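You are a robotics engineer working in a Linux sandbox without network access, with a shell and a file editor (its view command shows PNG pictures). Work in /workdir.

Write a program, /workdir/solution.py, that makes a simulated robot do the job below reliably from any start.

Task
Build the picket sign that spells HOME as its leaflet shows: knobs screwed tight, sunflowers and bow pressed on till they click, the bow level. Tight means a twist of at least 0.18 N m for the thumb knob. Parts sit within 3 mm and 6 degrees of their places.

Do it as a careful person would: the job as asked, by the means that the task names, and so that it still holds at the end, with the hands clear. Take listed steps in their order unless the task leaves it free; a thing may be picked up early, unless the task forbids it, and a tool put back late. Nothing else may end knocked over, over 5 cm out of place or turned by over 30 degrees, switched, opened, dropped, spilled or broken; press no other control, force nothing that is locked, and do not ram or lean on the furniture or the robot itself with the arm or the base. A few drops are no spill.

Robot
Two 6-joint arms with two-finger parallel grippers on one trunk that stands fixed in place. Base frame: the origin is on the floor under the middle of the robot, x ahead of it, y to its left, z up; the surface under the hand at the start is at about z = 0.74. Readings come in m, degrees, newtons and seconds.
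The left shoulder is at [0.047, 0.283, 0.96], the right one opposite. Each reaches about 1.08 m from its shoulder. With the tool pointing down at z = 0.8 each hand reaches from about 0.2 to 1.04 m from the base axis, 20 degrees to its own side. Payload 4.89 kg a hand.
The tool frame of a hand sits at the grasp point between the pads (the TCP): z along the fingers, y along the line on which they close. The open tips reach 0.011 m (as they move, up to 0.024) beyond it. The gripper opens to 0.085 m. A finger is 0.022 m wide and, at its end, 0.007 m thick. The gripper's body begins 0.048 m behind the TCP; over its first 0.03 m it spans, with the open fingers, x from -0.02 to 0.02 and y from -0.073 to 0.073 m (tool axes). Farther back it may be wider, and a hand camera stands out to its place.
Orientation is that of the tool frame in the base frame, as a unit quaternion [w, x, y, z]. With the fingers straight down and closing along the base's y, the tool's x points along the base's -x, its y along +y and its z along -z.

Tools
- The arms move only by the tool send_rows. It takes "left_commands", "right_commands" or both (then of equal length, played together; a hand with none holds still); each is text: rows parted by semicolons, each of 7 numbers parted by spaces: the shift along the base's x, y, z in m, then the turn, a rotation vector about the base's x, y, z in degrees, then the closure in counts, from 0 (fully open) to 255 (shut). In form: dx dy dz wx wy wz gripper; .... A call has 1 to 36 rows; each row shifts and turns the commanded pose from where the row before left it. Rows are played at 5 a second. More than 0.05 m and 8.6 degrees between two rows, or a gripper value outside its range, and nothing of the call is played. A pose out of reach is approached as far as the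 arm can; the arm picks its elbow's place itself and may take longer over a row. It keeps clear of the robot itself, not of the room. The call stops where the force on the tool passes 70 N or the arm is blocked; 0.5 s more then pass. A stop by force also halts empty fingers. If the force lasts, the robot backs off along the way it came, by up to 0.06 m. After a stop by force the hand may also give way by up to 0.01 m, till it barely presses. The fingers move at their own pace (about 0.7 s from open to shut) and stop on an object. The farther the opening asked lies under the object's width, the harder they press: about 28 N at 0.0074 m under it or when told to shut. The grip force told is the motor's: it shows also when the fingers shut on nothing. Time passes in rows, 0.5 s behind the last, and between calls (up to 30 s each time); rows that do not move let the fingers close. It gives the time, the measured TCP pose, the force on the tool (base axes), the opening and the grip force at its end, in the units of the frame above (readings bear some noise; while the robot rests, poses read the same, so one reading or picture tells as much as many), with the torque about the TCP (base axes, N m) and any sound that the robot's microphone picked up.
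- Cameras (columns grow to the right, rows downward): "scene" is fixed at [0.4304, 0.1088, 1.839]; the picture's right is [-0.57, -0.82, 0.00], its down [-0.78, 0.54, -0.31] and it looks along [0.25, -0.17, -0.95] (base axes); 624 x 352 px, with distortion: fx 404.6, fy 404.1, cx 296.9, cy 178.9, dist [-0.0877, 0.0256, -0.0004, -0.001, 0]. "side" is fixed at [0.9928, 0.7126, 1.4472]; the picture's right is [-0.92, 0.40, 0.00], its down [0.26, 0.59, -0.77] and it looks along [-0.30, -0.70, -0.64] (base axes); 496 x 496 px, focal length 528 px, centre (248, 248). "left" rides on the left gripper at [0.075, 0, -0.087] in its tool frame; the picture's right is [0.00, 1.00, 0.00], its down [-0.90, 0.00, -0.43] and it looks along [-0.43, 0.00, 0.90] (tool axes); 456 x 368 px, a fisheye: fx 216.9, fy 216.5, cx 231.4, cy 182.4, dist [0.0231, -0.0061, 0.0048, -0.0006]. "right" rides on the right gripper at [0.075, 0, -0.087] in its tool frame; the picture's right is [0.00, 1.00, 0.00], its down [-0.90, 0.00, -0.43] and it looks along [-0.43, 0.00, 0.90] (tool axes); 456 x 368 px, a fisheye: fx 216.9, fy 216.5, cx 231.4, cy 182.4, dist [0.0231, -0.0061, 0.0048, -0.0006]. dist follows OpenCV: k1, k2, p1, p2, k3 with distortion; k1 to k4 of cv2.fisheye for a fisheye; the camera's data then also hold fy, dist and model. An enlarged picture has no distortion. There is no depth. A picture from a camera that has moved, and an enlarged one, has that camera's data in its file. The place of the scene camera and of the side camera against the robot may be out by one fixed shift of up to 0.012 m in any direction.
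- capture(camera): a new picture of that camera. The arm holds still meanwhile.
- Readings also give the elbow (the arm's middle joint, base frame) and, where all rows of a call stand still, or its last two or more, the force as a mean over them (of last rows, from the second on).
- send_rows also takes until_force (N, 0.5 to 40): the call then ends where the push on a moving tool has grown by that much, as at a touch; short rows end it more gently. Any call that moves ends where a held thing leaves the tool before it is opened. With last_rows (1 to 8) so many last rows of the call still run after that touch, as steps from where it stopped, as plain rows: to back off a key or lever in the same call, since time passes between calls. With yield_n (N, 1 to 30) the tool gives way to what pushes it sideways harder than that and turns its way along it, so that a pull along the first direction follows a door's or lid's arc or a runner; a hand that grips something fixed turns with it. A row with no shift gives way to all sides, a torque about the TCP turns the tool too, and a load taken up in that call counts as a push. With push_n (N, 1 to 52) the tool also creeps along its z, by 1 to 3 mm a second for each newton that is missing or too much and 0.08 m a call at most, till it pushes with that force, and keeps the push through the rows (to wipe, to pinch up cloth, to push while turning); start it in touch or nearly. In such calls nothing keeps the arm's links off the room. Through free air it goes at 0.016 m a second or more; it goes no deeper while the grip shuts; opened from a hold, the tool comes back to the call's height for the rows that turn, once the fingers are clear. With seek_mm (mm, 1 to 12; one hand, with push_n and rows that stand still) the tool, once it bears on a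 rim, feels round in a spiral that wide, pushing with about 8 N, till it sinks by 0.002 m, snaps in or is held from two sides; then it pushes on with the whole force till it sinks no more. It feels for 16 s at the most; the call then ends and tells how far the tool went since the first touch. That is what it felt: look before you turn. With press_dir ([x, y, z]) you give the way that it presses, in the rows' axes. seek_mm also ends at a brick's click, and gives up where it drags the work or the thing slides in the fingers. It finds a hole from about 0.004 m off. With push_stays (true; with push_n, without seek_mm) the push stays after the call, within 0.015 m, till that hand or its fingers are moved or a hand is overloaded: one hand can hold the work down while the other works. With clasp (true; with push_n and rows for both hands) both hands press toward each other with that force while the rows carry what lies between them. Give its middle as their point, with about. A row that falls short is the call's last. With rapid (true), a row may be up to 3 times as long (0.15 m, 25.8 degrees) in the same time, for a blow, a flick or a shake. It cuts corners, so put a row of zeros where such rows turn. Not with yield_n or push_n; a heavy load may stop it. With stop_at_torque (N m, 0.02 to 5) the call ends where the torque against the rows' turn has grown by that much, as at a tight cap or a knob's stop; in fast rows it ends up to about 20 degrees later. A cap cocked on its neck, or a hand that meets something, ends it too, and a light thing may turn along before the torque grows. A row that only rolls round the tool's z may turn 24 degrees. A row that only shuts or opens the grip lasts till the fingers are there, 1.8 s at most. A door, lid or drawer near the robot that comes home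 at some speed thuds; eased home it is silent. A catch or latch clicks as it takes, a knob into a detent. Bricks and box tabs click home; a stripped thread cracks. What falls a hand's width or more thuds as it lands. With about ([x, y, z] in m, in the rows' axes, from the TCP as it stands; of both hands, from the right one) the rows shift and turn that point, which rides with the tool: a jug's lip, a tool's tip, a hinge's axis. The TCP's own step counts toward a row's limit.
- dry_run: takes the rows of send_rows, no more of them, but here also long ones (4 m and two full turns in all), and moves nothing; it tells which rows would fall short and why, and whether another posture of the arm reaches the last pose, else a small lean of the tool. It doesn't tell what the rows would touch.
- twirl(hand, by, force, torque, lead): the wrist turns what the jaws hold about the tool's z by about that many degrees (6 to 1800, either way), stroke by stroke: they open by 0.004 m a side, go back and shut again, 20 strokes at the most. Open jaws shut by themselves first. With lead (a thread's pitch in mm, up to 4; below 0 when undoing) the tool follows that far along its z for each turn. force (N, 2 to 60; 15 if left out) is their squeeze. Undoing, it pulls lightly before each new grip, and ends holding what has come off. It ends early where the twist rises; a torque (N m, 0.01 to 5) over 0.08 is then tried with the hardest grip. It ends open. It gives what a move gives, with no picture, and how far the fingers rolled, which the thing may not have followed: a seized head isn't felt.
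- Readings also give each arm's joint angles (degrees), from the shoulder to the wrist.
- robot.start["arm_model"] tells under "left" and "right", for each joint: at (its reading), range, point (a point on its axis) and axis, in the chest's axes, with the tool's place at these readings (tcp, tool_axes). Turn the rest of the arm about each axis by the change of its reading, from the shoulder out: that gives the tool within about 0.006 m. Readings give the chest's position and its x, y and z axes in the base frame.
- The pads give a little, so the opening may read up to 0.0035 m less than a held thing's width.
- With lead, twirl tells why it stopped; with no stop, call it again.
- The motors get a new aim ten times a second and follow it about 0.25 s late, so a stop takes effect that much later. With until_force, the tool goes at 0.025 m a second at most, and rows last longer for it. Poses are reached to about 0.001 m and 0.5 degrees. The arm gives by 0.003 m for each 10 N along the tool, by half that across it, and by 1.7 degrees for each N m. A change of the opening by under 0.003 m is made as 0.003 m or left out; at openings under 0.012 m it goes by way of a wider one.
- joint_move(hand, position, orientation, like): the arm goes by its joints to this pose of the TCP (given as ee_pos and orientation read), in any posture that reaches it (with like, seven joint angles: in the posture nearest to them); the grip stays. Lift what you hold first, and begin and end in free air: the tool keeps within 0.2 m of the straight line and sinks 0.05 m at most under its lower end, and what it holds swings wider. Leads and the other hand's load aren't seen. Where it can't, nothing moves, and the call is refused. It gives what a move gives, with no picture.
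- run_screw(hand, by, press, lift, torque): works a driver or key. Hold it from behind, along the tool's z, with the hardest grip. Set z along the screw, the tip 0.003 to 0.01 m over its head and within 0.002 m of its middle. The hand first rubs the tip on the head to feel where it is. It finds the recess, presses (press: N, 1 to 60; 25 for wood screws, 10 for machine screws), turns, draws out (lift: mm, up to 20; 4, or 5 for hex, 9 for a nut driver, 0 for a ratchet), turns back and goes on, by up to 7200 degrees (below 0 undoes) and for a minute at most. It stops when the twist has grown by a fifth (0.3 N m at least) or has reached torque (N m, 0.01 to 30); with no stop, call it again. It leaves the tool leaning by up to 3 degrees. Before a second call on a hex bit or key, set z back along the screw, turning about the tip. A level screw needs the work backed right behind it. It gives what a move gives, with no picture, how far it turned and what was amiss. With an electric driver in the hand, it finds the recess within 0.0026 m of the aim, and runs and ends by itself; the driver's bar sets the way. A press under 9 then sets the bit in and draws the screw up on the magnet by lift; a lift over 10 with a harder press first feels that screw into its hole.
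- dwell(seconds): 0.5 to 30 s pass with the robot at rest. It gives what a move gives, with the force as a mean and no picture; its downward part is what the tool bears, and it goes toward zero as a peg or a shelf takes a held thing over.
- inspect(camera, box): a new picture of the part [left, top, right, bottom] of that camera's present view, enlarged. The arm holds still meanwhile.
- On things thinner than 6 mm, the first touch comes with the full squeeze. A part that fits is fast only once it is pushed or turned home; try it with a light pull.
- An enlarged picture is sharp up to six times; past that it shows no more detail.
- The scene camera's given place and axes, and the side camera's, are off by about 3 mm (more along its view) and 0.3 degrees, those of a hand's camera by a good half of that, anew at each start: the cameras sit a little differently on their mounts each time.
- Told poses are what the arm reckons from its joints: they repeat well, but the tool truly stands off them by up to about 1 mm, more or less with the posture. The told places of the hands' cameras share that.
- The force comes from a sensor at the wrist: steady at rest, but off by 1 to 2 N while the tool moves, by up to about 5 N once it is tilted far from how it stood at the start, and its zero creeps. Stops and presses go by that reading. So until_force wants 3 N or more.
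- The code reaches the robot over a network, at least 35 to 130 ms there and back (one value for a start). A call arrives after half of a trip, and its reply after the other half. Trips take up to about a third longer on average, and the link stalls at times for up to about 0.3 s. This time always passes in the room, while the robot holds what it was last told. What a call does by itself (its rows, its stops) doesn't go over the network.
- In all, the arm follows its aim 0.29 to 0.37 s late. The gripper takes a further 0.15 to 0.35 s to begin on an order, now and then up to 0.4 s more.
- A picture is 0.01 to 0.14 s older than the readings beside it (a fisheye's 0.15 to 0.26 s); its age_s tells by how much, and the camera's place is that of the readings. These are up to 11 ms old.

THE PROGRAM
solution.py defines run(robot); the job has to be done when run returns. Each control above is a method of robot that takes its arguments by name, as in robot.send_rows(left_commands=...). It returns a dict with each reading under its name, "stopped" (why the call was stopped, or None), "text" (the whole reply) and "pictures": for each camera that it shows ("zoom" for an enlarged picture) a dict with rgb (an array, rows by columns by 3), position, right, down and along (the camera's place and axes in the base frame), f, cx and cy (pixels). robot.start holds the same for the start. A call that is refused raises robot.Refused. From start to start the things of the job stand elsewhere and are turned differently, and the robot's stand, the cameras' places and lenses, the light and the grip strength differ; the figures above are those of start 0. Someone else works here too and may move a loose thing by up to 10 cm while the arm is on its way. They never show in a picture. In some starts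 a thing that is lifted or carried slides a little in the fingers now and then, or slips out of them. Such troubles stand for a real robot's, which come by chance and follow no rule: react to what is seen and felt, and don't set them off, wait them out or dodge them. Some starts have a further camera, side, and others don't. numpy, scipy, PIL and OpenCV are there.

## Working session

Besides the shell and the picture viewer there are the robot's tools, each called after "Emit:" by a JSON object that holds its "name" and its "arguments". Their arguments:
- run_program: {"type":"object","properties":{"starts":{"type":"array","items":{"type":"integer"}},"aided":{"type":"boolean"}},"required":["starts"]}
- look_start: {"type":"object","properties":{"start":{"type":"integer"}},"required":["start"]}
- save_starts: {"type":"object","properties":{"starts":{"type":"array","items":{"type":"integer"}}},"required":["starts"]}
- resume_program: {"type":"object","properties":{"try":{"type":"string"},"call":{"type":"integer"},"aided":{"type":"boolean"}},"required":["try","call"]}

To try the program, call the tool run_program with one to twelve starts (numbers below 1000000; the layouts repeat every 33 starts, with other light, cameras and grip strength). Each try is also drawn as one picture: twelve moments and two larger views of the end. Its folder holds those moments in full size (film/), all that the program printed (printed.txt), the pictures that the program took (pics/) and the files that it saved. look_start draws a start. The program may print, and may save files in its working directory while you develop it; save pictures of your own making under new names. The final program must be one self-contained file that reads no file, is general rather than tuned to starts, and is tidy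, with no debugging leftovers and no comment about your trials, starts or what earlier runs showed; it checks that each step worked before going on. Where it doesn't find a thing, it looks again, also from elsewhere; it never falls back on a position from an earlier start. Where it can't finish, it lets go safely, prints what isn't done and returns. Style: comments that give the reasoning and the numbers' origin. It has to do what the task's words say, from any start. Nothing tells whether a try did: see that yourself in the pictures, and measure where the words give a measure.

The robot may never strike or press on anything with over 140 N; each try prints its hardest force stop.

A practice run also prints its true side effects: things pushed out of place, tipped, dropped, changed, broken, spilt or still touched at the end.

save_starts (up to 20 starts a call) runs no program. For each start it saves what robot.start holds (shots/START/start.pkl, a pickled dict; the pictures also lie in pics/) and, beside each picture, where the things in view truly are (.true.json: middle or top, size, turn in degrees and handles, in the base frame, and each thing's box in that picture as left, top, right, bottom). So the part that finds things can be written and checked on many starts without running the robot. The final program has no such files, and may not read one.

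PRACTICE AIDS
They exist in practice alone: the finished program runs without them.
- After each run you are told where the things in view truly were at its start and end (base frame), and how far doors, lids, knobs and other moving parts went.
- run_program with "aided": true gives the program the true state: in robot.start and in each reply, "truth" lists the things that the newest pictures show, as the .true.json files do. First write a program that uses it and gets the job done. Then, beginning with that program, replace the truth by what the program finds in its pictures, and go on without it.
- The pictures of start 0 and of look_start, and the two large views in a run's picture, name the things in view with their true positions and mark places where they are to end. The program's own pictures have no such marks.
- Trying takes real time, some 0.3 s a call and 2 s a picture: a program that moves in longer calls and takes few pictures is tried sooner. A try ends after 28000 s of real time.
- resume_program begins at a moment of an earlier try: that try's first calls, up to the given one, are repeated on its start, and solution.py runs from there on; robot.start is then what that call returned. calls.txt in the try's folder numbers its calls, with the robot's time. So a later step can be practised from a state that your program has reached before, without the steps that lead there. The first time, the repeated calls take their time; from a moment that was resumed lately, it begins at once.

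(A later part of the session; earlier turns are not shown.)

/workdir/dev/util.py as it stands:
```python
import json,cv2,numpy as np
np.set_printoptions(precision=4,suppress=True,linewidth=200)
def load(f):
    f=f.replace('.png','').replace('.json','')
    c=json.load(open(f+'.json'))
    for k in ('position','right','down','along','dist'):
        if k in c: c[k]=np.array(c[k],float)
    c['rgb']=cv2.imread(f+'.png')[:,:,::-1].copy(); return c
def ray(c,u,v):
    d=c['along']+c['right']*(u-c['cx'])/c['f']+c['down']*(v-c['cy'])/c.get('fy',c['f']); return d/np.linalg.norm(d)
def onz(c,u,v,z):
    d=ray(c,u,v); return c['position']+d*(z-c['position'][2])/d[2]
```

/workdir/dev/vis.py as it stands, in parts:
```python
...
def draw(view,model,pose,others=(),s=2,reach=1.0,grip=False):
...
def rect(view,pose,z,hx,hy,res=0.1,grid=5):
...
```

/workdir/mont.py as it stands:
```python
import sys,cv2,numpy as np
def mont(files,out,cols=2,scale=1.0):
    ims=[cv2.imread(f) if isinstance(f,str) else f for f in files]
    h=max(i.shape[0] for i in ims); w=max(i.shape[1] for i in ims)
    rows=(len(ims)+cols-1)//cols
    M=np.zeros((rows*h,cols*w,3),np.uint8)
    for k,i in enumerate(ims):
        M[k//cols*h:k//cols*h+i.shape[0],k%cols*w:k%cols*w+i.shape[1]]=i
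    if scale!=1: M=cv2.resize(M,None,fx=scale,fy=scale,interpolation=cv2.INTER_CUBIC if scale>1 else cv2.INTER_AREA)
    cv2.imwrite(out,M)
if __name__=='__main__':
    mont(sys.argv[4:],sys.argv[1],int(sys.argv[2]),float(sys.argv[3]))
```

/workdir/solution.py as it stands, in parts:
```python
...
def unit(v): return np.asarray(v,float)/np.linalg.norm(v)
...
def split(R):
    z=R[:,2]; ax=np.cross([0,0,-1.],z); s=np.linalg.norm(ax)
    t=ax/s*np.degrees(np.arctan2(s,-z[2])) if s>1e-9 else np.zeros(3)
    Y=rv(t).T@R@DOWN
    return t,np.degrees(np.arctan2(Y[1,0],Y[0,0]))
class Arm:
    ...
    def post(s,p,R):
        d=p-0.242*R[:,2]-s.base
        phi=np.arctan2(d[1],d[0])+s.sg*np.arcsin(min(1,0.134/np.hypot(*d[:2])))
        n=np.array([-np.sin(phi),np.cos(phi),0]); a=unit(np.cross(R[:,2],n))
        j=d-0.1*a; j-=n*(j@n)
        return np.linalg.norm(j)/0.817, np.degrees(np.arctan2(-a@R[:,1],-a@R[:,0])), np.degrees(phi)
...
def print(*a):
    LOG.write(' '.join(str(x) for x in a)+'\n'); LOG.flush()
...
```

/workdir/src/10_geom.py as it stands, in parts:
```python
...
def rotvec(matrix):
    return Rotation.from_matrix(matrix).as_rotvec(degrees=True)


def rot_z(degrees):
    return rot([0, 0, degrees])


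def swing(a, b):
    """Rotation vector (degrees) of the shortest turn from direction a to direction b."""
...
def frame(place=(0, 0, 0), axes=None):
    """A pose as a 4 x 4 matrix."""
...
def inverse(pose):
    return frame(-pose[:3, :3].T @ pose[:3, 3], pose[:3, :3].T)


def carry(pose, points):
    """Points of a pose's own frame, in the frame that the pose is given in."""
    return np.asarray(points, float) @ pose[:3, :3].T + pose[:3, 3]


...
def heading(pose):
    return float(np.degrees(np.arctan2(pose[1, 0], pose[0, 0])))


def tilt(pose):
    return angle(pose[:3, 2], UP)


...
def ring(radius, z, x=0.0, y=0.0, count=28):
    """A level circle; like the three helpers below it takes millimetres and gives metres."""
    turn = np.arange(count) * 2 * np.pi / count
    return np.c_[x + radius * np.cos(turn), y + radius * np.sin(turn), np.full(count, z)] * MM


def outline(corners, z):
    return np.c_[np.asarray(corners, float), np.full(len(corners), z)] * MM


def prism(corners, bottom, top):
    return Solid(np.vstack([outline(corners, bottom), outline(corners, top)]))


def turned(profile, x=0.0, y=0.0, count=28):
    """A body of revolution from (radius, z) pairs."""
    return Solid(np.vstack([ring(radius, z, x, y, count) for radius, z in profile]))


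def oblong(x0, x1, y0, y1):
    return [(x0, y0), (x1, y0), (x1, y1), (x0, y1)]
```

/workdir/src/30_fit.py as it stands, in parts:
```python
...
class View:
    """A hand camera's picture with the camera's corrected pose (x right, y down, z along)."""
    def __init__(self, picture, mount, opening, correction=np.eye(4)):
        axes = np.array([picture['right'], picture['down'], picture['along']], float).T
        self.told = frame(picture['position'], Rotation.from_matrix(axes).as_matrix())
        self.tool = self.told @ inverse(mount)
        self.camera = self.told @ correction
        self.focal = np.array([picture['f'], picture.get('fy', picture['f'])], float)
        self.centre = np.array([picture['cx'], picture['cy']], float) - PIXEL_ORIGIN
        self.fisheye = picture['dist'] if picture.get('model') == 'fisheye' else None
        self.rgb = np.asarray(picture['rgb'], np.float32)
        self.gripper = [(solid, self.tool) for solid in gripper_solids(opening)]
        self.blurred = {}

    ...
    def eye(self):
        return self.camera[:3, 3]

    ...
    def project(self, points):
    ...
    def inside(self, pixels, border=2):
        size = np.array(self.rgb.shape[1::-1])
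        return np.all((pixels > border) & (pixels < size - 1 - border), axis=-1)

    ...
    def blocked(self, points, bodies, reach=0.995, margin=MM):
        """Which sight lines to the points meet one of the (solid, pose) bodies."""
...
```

View /workdir/m.png

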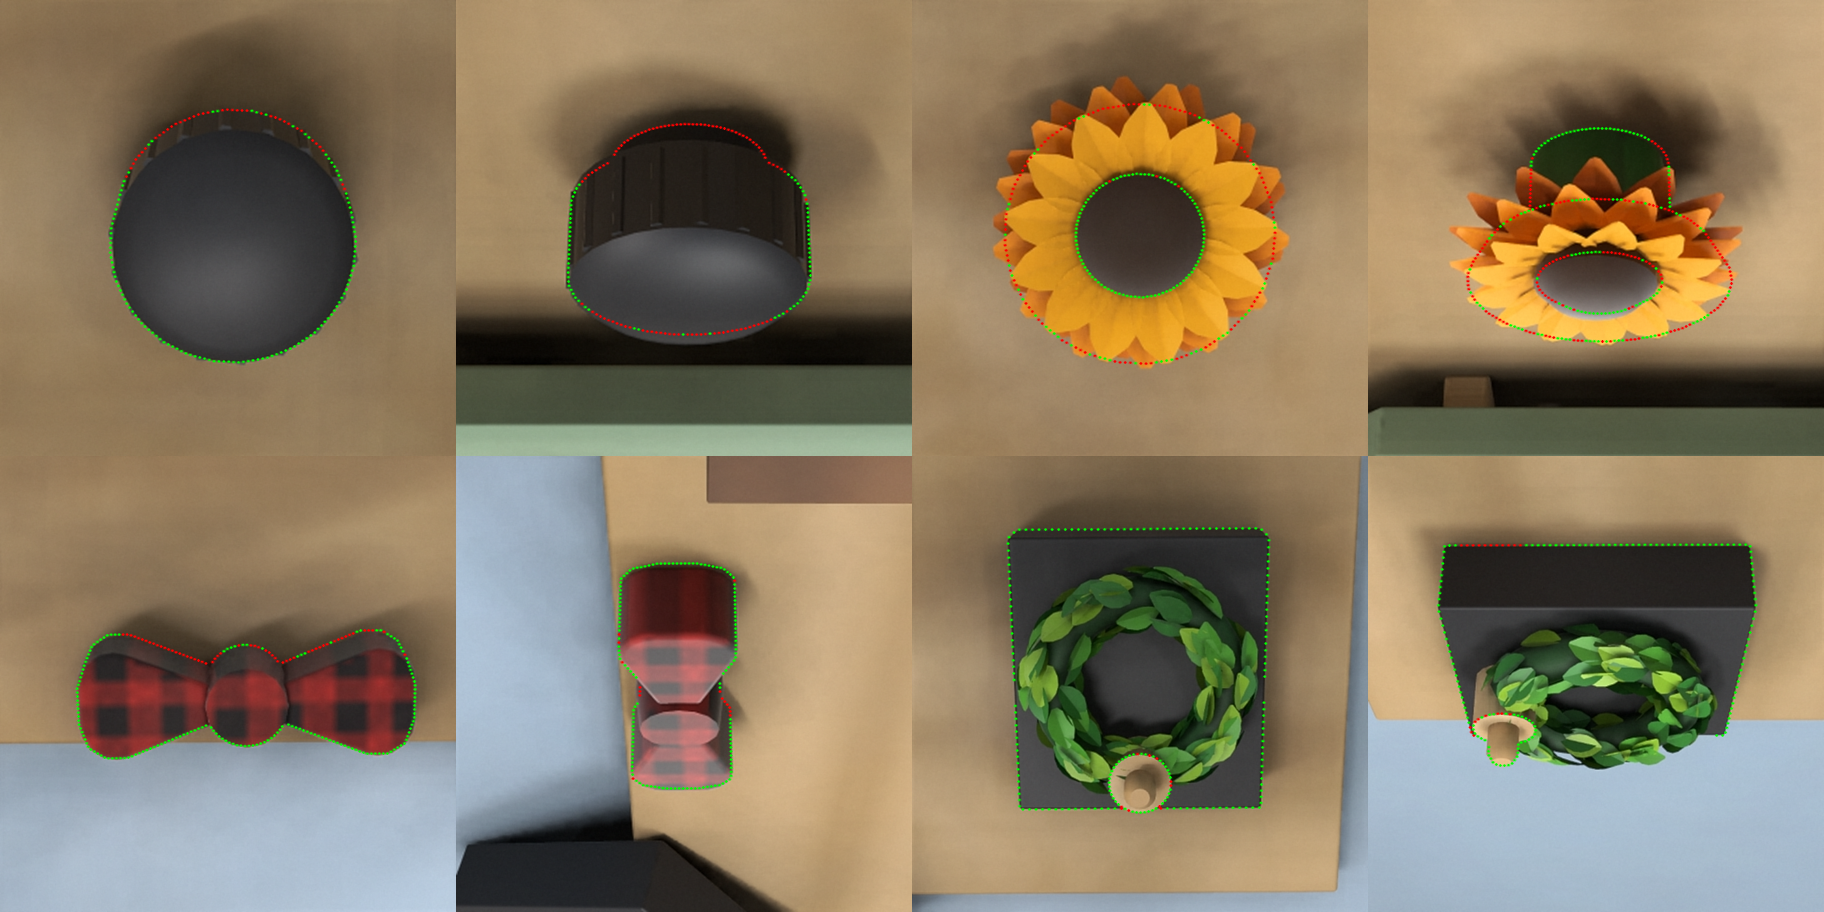

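```bash
cd /workdir; cat > src/20_models.py <<'E'


# ---------------------------------------------------------------- the kit
# Sizes are in mm, measured in close-up pictures of the parts. Each part's frame has its origin in
# the middle of its underside, z out of the sign's face and x toward the sign's top (the ring).

BRIGHT, DARK = np.ones(3) / 3 ** 0.5, -np.ones(3) / 3 ** 0.5


class Layer:
    """Shapes of one colour: solids (their joint silhouette counts) or flat outlines.

    shade is the colour step from outside to inside, or None where it has to be learnt from the
    picture. Small details are only used once the search is no wider than reach (mm).
    """

    def __init__(self, shapes, shade=None, reach=99.0, weight=1.0, hidden_by=()):
        self.shapes, self.shade, self.reach = shapes, shade, reach * MM
        self.weight, self.hidden_by = weight, hidden_by


class Model:
    """A part: its body, the layers by which it is seen, and the turn after which it repeats."""

    def __init__(self, solids, layers, period=360):
        self.solids, self.layers, self.period = solids, layers, period
        self.corners = np.vstack([solid.corners for solid in solids])
        self.middle = (self.corners.min(0) + self.corners.max(0)) / 2
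        self.radius = np.linalg.norm(self.corners - self.middle, axis=1).max()

    def at(self, pose):
        return [(solid, pose) for solid in self.solids]


ROUND = 0  # the period of a part that looks the same at every turn

# The back's origin lies on its face. The outer columns are threaded studs, the inner ones pegs.
ROWS = (-62.0, 62.0)
COLUMNS = (99.0, 33.0, -33.0, -99.0)
PEG_TOP = 28.0
PEGS = [turned([(3, 0), (3, PEG_TOP - 2), (1.8, PEG_TOP)], x, y, 16) for x in ROWS for y in COLUMNS]
PANEL = prism(oblong(-85, 85, -145, 145), -12, 0)
BACK = Model([PANEL] + PEGS, [Layer([PANEL], weight=0.5, hidden_by=PEGS), Layer(PEGS, reach=3)])
HANGER = ring(11.5, -6, 98)

PLANK = 9.0  # thickness of pickets and rails
PICKET_OUTLINE = [(-95, -26), (92, -26), (118, 0), (92, 26), (-95, 26)]
SLAT = prism(PICKET_OUTLINE, 0, PLANK)
BOSS = prism(oblong(-7.5, 7.5, -7.5, 7.5), PLANK, 16)
PICKET = Model([SLAT, BOSS], [Layer([SLAT], weight=0.5), Layer([BOSS], reach=2, weight=0.5),
                              Layer([ring(3.5, PLANK, x) for x in ROWS], DARK, 3, 3)])

RAIL_OUTLINE = oblong(-13, 13, -135, 135)
BAR = prism(RAIL_OUTLINE, 0, PLANK)
RAIL = Model([BAR], [Layer([BAR], weight=0.5),
                     Layer([ring(3.5, PLANK, 0, y) for y in COLUMNS], DARK, 3, 3)], 180)

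KNOB_SOLIDS = [turned([(13.6, 5.5), (13.6, 15.4), (9, 17.8), (3, 19)]), turned([(9, 0), (9, 5.5)])]
KNOB = Model(KNOB_SOLIDS, [Layer(KNOB_SOLIDS)], ROUND)

# The petals' jagged rim only gives the sunflower's rough place; its dark heart gives the exact one.
PETALS = turned([(15.5, 14), (16.5, 17.6)])
HEART = turned([(8.1, 17.6), (5.7, 19.8), (2, 21)])
STALK = turned([(9.3, 0), (9.3, 12)])
SUNFLOWER = Model([turned([(9.3, 11), (18.5, 15), (17, 19)]), HEART, STALK],
                  [Layer([PETALS], weight=0.3), Layer([HEART], reach=4),
                   Layer([STALK], reach=2, weight=0.5, hidden_by=[turned([(19, 11), (19, 19)])])],
                  ROUND)

PLATE_OUTLINE = oblong(-28, 28, -25, 25)
PLATE = prism(PLATE_OUTLINE, 0, 14)
LETTERS = {
    'H': [(21, 17), (21, 10), (3.5, 10), (3.5, -10), (21, -10), (21, -17), (-21, -17), (-21, -10),
          (-3.5, -10), (-3.5, 10), (-21, 10), (-21, 17)],
    'M': [(21, 17), (21, 10), (2.5, 0), (21, -10), (21, -17), (-21, -17), (-21, -10), (7, -10),
          (-11, 0), (7, 10), (-21, 10), (-21, 17)],
    'E': [(21, 17), (21, -14), (14, -14), (14, 10), (3.5, 10), (3.5, -9.5), (-3.5, -9.5),
          (-3.5, 10), (-14, 10), (-14, -14), (-21, -14), (-21, 17)],
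}
POST_X, POST_SHOULDER, POST_TOP = 18.0, 25.0, 32.0
GARLAND = turned([(23, 14), (23, 20), (19, 24)], -1)
POST = [turned([(6, POST_SHOULDER - 0.5), (6, POST_SHOULDER + 0.3)], POST_X),
        turned([(2.9, POST_SHOULDER), (2.9, 30.5), (1.9, POST_TOP)], POST_X, count=16)]
WREATH = Model([PLATE, GARLAND] + POST,
               [Layer([PLATE], hidden_by=[GARLAND] + POST), Layer(POST, reach=2, weight=2)])
BARE_PLAQUE = Model([PLATE], [Layer([PLATE])], 180)


def letter_plaque(letter):
    face = Layer([outline(LETTERS[letter], 16)], BRIGHT, 2)
    return Model([PLATE, prism(oblong(-21, 21, -17, 17), 14, 16)], [Layer([PLATE]), face],
                 180 if letter == 'H' else 360)


LOBE = [(2.8, 5), (7.5, 16.5), (7.5, 19.5), (6, 21.8), (2.5, 23)]
BOW_SOLIDS = [turned([(5.7, 0), (5.7, 11.8)])] + [
    prism([(flip * x, side * y) for x, y in LOBE for flip in (1, -1)], 0, 10.6) for side in (1, -1)]
BOW = Model(BOW_SOLIDS, [Layer(BOW_SOLIDS)], 180)

MODELS = {'back': BACK, 'white picket': PICKET, 'green picket': PICKET, 'rail': RAIL, 'knob': KNOB,
          'sunflower': SUNFLOWER, 'plaque': BARE_PLAQUE, 'wreath': WREATH, 'bow': BOW,
          **{letter: letter_plaque(letter) for letter in LETTERS}}
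E
sed -i 's/ - PIXEL_ORIGIN$/ - 0.5  # told from the corner/' src/30_fit.py
cat > src/40_survey.py <<'E'


# ---------------------------------------------------------------- finding things by colour

TABLE_Z = 0.74  # the told height of the surface
BOARD_Z = TABLE_Z + 0.009  # the kit lies on a 9 mm board
PLAN_Z = BOARD_Z + 0.014  # most parts have their top face within 3 mm of this height


def chroma(rgb):
    """Logarithms of red and of blue over green; the 6 keeps noise in the dark from looking gaudy."""
    logs = np.log(rgb + 6)
    return logs[..., 0] - logs[..., 1], logs[..., 2] - logs[..., 1]


def board_tint(views):
    """The board's chroma in a camera; all colours are judged against it, which undoes the cast."""
    rgb = np.concatenate([view.rgb.reshape(-1, 3) for view in views])
    red, blue = chroma(rgb)
    tan = (red > 0.08) & (red < 0.3) & (blue < -0.2) & (blue > -0.55) & (rgb[:, 1] > 90)
    return np.median(red[tan]), np.median(blue[tan])


def paint(view, tint):
    """Per pixel: red and blue against the board's, and brightness against the board's and table's."""
    rgb = cv2.GaussianBlur(view.rgb, (0, 0), 0.8)
    red, blue = chroma(rgb)
    red, blue, light = red - tint[0], blue - tint[1], rgb.mean(2)
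    board = (np.hypot(red, blue) < 0.07) & (light > 50)
    table = (np.hypot(red + 0.29, blue - 0.42) < 0.09) & (light > 60)
    levels = np.r_[light[board], light[table] / 1.2]
    return np.dstack([red, blue, light / (np.median(levels) if len(levels) > 500 else 140)])


class Plan:
    """A top view of a patch of the table, pieced together from pictures and sorted by colour."""

    def __init__(self, views, low, high, cell, height=PLAN_Z):
        self.low, self.cell, self.height = np.asarray(low, float), cell, height
        xs, ys = (np.arange(a, b, cell) for a, b in zip(low, high))
        points = np.stack(np.broadcast_arrays(xs[:, None], ys[None], height), -1)
        colour = np.zeros(points.shape, np.float32)
        best = np.full(points.shape[:2], 0.45)  # cosine of the flattest sight line still used
        for view in views:
            pixels = view.project(points)
            rays = view.eye - points
            steep = rays[..., 2] / np.linalg.norm(rays, axis=2)
            coarse = points[::4, ::4]
            hidden = view.blocked(coarse.reshape(-1, 3), view.gripper, margin=2 * MM)
            hidden = np.kron(hidden.reshape(coarse.shape[:2]), np.ones((4, 4), bool))
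            use = view.inside(pixels) & ~hidden[:len(xs), :len(ys)] & (steep > best)
            if view.fisheye is not None:  # the lens's rim is dark
                use &= np.linalg.norm(pixels - view.centre, axis=2) < 0.97 * view.focal[0]
            colour[use] = cv2.remap(view.paint, pixels.astype(np.float32), None,
                                    cv2.INTER_LINEAR)[use]
            best[use] = steep[use]
        self.seen = best > 0.45
        self.masks = {name: mask & self.seen for name, mask in self.sort(colour).items()}
        self.open = self.seen.copy()

    @staticmethod
    def sort(colour):
        """Colour classes. Against the board (0, 0, 1) the table is about (-0.29, 0.42, 1.2), white
        paint (-0.15, 0.25, 1.5), green paint (-0.29, 0.1, 1.1), the back and rails (0.1, 0.06,
        0.7), black parts (-0.16, 0.3, 0.2 to 0.8 with their sheen) and petals (0.2, -0.7, 0.9)."""
        red, blue, light = np.moveaxis(colour, -1, 0)
        bluish = (blue - red > 0.57) & (blue > 0.26)
        grey = (blue > 0.15) & (red < -0.04) & (blue + 1.3 * red > -0.12) & ~bluish
        greenish = (red < -0.17) & (blue + 1.3 * red <= -0.12)
        return {
            'table': bluish & (light > 0.45),
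            'board': (np.hypot(red, blue) < 0.09) & (light > 0.6),
            'white': (blue > 0.1) & (red < -0.05) & ~bluish & ~greenish & (light > 0.95),
            'green': greenish & (light > 0.5),
            'leaf': greenish & (blue < 0.1) & (red < -0.33),
            'brown': (red + blue > 0.085) & (red > 0.02) & (red < 0.3) & (light < 1.05),
            'black': (grey & (light < 0.85)) | ((light < 0.4) & (blue > 0.08) & (red < 0.05)),
            'yellow': (blue < -0.3) & (red > 0.03),
            'red': (red > 0.12) & (blue > 0.12) & (red + blue > 0.36),
        }

    def cells(self, points):
        """OpenCV drawing coordinates of world points."""
        return np.round((np.asarray(points)[:, :2] - self.low) / self.cell)[:, ::-1].astype(np.int32)

    def world(self, cells):
        return np.asarray(cells, float).reshape(-1, 2)[:, ::-1] * self.cell + self.low

    def area(self, points, grow=0.0):
        """The mask of the points' convex hull, grown by so many metres."""
        mask = np.zeros(self.seen.shape, np.uint8)
        hull = cv2.convexHull(self.cells(points))
        cv2.fillConvexPoly(mask, hull, 1)
        cv2.polylines(mask, [hull], True, 1, max(1, int(2 * grow / self.cell)))
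        return mask > 0

    def patches(self, mask, close, clean):
        """Outlines of a mask's patches, largest first, with gaps closed and specks removed."""
        mask = mask.astype(np.uint8)
        for operation, size in ((cv2.MORPH_CLOSE, close), (cv2.MORPH_OPEN, clean)):
            mask = cv2.morphologyEx(mask, operation, np.ones((int(size / self.cell) | 1,) * 2))
        loops = cv2.findContours(mask, cv2.RETR_EXTERNAL, cv2.CHAIN_APPROX_SIMPLE)[0]
        return sorted(loops, key=cv2.contourArea, reverse=True)

    def search(self, kind, count):
        """The best matches of a kind's footprint: (score, place, heading), best first.

        The score is how much of the footprint has the kind's colours, less how much of a 7 mm
        band round it has them too. Each match is struck out, so nothing is found twice.
        """
        colours, corners, turns, least = FOOTPRINTS[kind]
        mask = (np.any([self.masks[name] for name in colours], 0) & self.open).astype(np.float32)
        shape = outline(corners, 0)
        half = int((np.linalg.norm(shape, axis=1).max() + 0.012) / self.cell)
        score, turn_of = np.zeros(mask.shape), np.zeros(mask.shape)
        for turn in turns:
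            body = np.zeros((2 * half + 1,) * 2, np.uint8)
            spots = (shape @ rot_z(turn).T)[:, 1::-1] / self.cell + half
            cv2.fillPoly(body, [np.round(spots * 8).astype(np.int32)], 1, shift=3)
            distance = cv2.distanceTransform(1 - body, cv2.DIST_L2, 3) * self.cell
            band = (distance > 0.002) & (distance < 0.009)
            response = cv2.filter2D(mask, -1, body / body.sum() - band / band.sum(),
                                    borderType=cv2.BORDER_CONSTANT)
            turn_of[response > score] = turn
            score = np.maximum(score, response)
        matches = []
        while len(matches) < count and score.max() > least:
            row, column = np.unravel_index(score.argmax(), score.shape)
            place = np.r_[self.world([column, row])[0], self.height]
            matches.append((score[row, column], place, turn_of[row, column]))
            footprint = carry(frame(place, rot_z(turn_of[row, column])), shape)
            self.open &= ~self.area(footprint, 0.004)
            score[self.area(footprint, 0.4 * np.ptp(shape, axis=0)[:2].min())] = 0
        return matches


def disc(radius):
    return ring(radius, 0)[:, :2] / MM


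# kind: colour classes, footprint in mm, turns to try and the least score. The large kinds come
# first, since their holes and shadows could pass for small parts.
FOOTPRINTS = {
    'back': (['brown'], oblong(-85, 85, -145, 145), range(-90, 90, 5), 0.45),
    'rail': (['brown'], RAIL_OUTLINE, range(-90, 90, 4), 0.45),
    'white picket': (['white'], PICKET_OUTLINE, range(0, 360, 5), 0.5),
    'green picket': (['green'], PICKET_OUTLINE, range(0, 360, 5), 0.5),
    'plaque': (['black', 'leaf', 'white', 'green'], PLATE_OUTLINE, range(0, 180, 10), 0.55),
    'sunflower': (['yellow'], disc(17), [0], 0.35),
    'bow': (['red'], oblong(-7, 7, -23, 23), range(0, 180, 10), 0.22),
    'knob': (['black'], disc(14), [0], 0.45),
}
KIT = {'back': 1, 'rail': 2, 'white picket': 2, 'green picket': 2, 'plaque': 4, 'sunflower': 4,
       'bow': 1, 'knob': 4}


def table_outline(plan):
    """The blue top's convex outline (x, y corners); the floor beyond it looks like the board."""
    loops = plan.patches(plan.masks['table'], 0.004, 0.008)
    large = [loop for loop in loops if cv2.contourArea(loop) * plan.cell ** 2 > 0.003]
    return plan.world(cv2.convexHull(np.vstack(large))) if large else None


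def leaflet_foot(plan, table):
    """The two lower corners of the leaflet: the near edge of the large white patch on the table."""
    sheet = plan.masks['white'] & plan.area(table)
    for loop in plan.patches(sheet, 0.012, 0.0)[:1]:
        if cv2.contourArea(loop) * plan.cell ** 2 < 0.02:
            break
        hull = plan.world(cv2.approxPolyDP(cv2.convexHull(loop), 0.006 / plan.cell, True))
        sides = [(a, b) for a, b in zip(hull, np.roll(hull, -1, 0)) if abs(a[1] - b[1]) > 0.2]
        if sides:
            return min(sides, key=lambda side: side[0][0] + side[1][0]), hull
    return None
E
cat > src/50_arm.py <<'E'


# ---------------------------------------------------------------- one arm with its camera

DOWN = np.diag([-1.0, 1.0, -1.0])  # fingers down, closing along y, camera on the robot's side
FULL_OPENING = 0.085


def lean_and_spin(axes):
    """A tool orientation as a lean (rotation vector) after a spin about the vertical."""
    lean = swing(-UP, axes[:, 2])
    return lean, heading(rot(lean).T @ axes @ DOWN)


class Arm:
    def __init__(self, robot, side):
        self.robot, self.side, self.sense = robot, side, 1 if side == 'left' else -1
        start = robot.start
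        self.read(start)
        self.closure = 0
        self.correction, self.tint = np.eye(4), None
        self.lens = start['pictures'][side]
        model = start['arm_model'][side]
        chest = frame(start['chest position'], np.array(start['chest axes']).T)
        self.base = carry(chest, model['point'][0])
        axes = chest[:3, :3] @ np.array(model['tool_axes']).T
        tool = frame(self.pose[:3, 3], Rotation.from_matrix(axes).as_matrix())
        self.mount = inverse(tool) @ View(self.lens, np.eye(4), self.opening).told

    def read(self, reply):
        w, x, y, z = reply[self.side + '_orientation']
        self.pose = frame(reply[self.side + '_ee_pos'], Rotation.from_quat([x, y, z, w]).as_matrix())
        self.force = np.array(reply.get(self.side + '_mean force', reply[self.side + '_ft_force']))
        self.torque = np.array(reply[self.side + '_ft_torque'])
        self.opening = reply[self.side + '_width']
        self.reply = reply
        note('   ', self.side[0], reply['time_s'], (self.pose[:3, 3] * 1000).round(1), 'f', self.force.round(1), 'tq', self.torque, 'w', self.opening, *[l[:170] for l in reply['text'].split('\n') if not l.startswith(('left_', 'right_', 'chest', 'time', 'left joints', 'right joints'))], level=2)  #DEV
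        return reply

    def posture(self, pose):
        """How far the arm is stretched (1 is straight), the last joint's turn and the arm's bearing.

        From the arm's model: 0.242 m from the wrist to the TCP, wrist links of 0.1 and 0.134 m,
        and 0.817 m of upper arm and forearm.
        """
        wrist = pose[:3, 3] - 0.242 * pose[:3, 2] - self.base
        aside = np.arcsin(min(1.0, 0.134 / np.hypot(*wrist[:2])))
        bearing = np.degrees(np.arctan2(wrist[1], wrist[0]) + self.sense * aside)
        across = rot_z(bearing)[:, 1]
        link = unit(np.cross(pose[:3, 2], across))
        span = wrist - 0.1 * link
        stretch = np.linalg.norm(span - across * (span @ across)) / 0.817
        return stretch, np.degrees(np.arctan2(-link @ pose[:3, 1], -link @ pose[:3, 0])), bearing

    def reaches(self, pose):
        """Within reach, with the elbow still bent by 12 degrees and the wrist off its stops."""
        stretch, twist, _ = self.posture(pose)
        return 0.25 < stretch < 0.9945 and abs(twist) < 171

    def path(self, start, goal, step=0.045):
        """Poses on the straight way, spinning the way round that the wrist's stops allow."""
        ends = []
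        for pose in (start, goal):
            lean, spin = lean_and_spin(pose[:3, :3])
            _, twist, bearing = self.posture(pose)
            ends.append(np.r_[pose[:3, 3], lean, spin + 360 * round((twist + bearing - spin) / 360)])
        change = ends[1] - ends[0]
        turn = np.linalg.norm(change[3:6]) + abs(change[6])
        count = int(np.ceil(max(np.linalg.norm(change[:3]) / step, turn / 8.2, 1e-6)))
        stations = ends[0] + change * np.linspace(0, 1, count + 1)[:, None]
        return [frame(s[:3], rot(s[3:6]) @ rot_z(s[6]) @ DOWN) for s in stations]

    def play(self, rows, **options):
        """Send rows of six numbers with the present closure; returns why they stopped, if so."""
        for first in range(0, len(rows), 36):
            text = '; '.join(' '.join(f'{value:.5f}' for value in row) + f' {self.closure}'
                             for row in rows[first:first + 36])
            self.read(self.robot.send_rows(**{self.side + '_commands': text}, **options))
            if self.reply['stopped']:
                return self.reply['stopped']
        return None

    def move(self, *goals, step=0.045, rest=2, **options):
        """Go through poses; the still rows at the end let the arm and its pictures catch up."""
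        rows = []
        for start, goal in zip((self.pose,) + goals, goals):
            poses = self.path(start, goal, step)
            rows += [np.r_[b[:3, 3] - a[:3, 3], rotvec(b[:3, :3] @ a[:3, :3].T)]
                     for a, b in zip(poses, poses[1:])]
        return self.play(rows + [np.zeros(6)] * rest, **options)

    def settle(self, goal):
        """Friction leaves the arm up to 0.6 mm off its aim, so repeat the move till it is close."""
        for _ in range(6):
            self.move(goal, rest=1)
            if (np.linalg.norm((self.pose - goal)[:2, 3]) < 0.35 * MM
                    and np.linalg.norm(rotvec(self.pose[:3, :3] @ goal[:3, :3].T)) < 0.25):
                break

    def slide(self, shift, step=0.03, rest=0, **options):
        """Shift the commanded pose, so that a press keeps its force and the aim its correction."""
        count = max(1, int(np.ceil(np.linalg.norm(shift) / step)))
        row = np.r_[np.asarray(shift, float) / count, 0, 0, 0]
        return self.play([row] * count + [np.zeros(6)] * rest, **options)

    def aim_jaws(self, opening):
        self.closure = int(np.clip(round(255 * (1 - opening / FULL_OPENING)), 0, 255))

    def jaws(self, opening):
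        self.aim_jaws(opening)
        self.play([np.zeros(6)] * 2)

    def picture(self, points=None):
        """A whole picture, or an enlarged one that takes in the points (six times at most)."""
        if points is None:
            shot = self.robot.capture(camera=self.side)['pictures'][self.side]
        else:
            whole = View(self.lens, self.mount, self.opening)
            whole.camera = self.pose @ self.mount
            size = np.array(whole.rgb.shape[1::-1])
            # Beyond 150 px from the middle an undistorted picture would get too coarse.
            pixels = np.clip(whole.project(points), whole.centre - 150, whole.centre + 150)
            middle = (pixels.min(0) + pixels.max(0)) / 2
            half = max(np.ptp(pixels, axis=0).max() / 2, size[0] / 14)
            box = np.r_[np.maximum(middle - half, 0), np.minimum(middle + half, size - 1)]
            reply = self.robot.inspect(camera=self.side, box=[int(value) for value in box])
            shot = reply['pictures']['zoom']
        view = View(shot, self.mount, self.opening, self.correction)
        if self.tint is not None:
            view.paint = paint(view, self.tint)
        keep(self, shot, view)  #DEV
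        return view
E
cat > src/05_dev.py <<'E'
import pickle, os, time  #DEV
LOGS = {}  #DEV
SHOTS = []  #DEV
def note(*a, level=1):  #DEV
    import numpy as np  #DEV
    np.set_printoptions(precision=3, suppress=True, linewidth=250)  #DEV
    if not LOGS: LOGS.update({1: open('log.txt', 'w'), 2: open('full.txt', 'w')})  #DEV
    for k in range(level, 3): LOGS[k].write(' '.join(str(x) for x in a) + '\n'); LOGS[k].flush()  #DEV
def keep(arm, shot, view):  #DEV
    view.number = len(SHOTS); SHOTS.append(0)  #DEV
    pickle.dump(dict(shot=shot, mount=arm.mount, opening=arm.opening, correction=arm.correction, tint=arm.tint, side=arm.side, time=arm.reply['time_s']), open('v%03d.pkl' % view.number, 'wb'))  #DEV
    note('    view', view.number, level=2)  #DEV
def show(T): return '%s tilt %.1f head %.2f' % ((T[:3, 3] * 1000).round(1), tilt(T), heading(T))  #DEV
E
cat > build.py <<'E'
import glob,sys
final='final' in sys.argv
extra=[a for a in sys.argv[1:] if a.endswith('.py')]
t=''.join(open(f).read() for f in sorted(glob.glob('/workdir/src/*.py'))+extra)
if final: t=''.join(l for l in t.splitlines(True) if not l.rstrip().endswith('#DEV'))
open('/workdir/solution.py','w').write(t); compile(t,'s','exec'); print(len(t.splitlines()),'lines')
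E
cat > dev/x_survey.py <<'E'
def run(robot):
    arms=[Arm(robot,'left'),Arm(robot,'right')]
    park=lambda a:a.move(frame([0.42,0.48*a.sense,1.02],DOWN))
    park(arms[1])
    for a,ys in zip(arms,((0.04,0.24,0.43),(-0.2,-0.38,-0.54))):
        for y in ys:
            a.move(frame([0.72,y,1.03],rot_z(90*a.sense)@DOWN)); a.picture()
        park(a)
E
python3 build.py dev/x_survey.py
```

```text
800 lines
```

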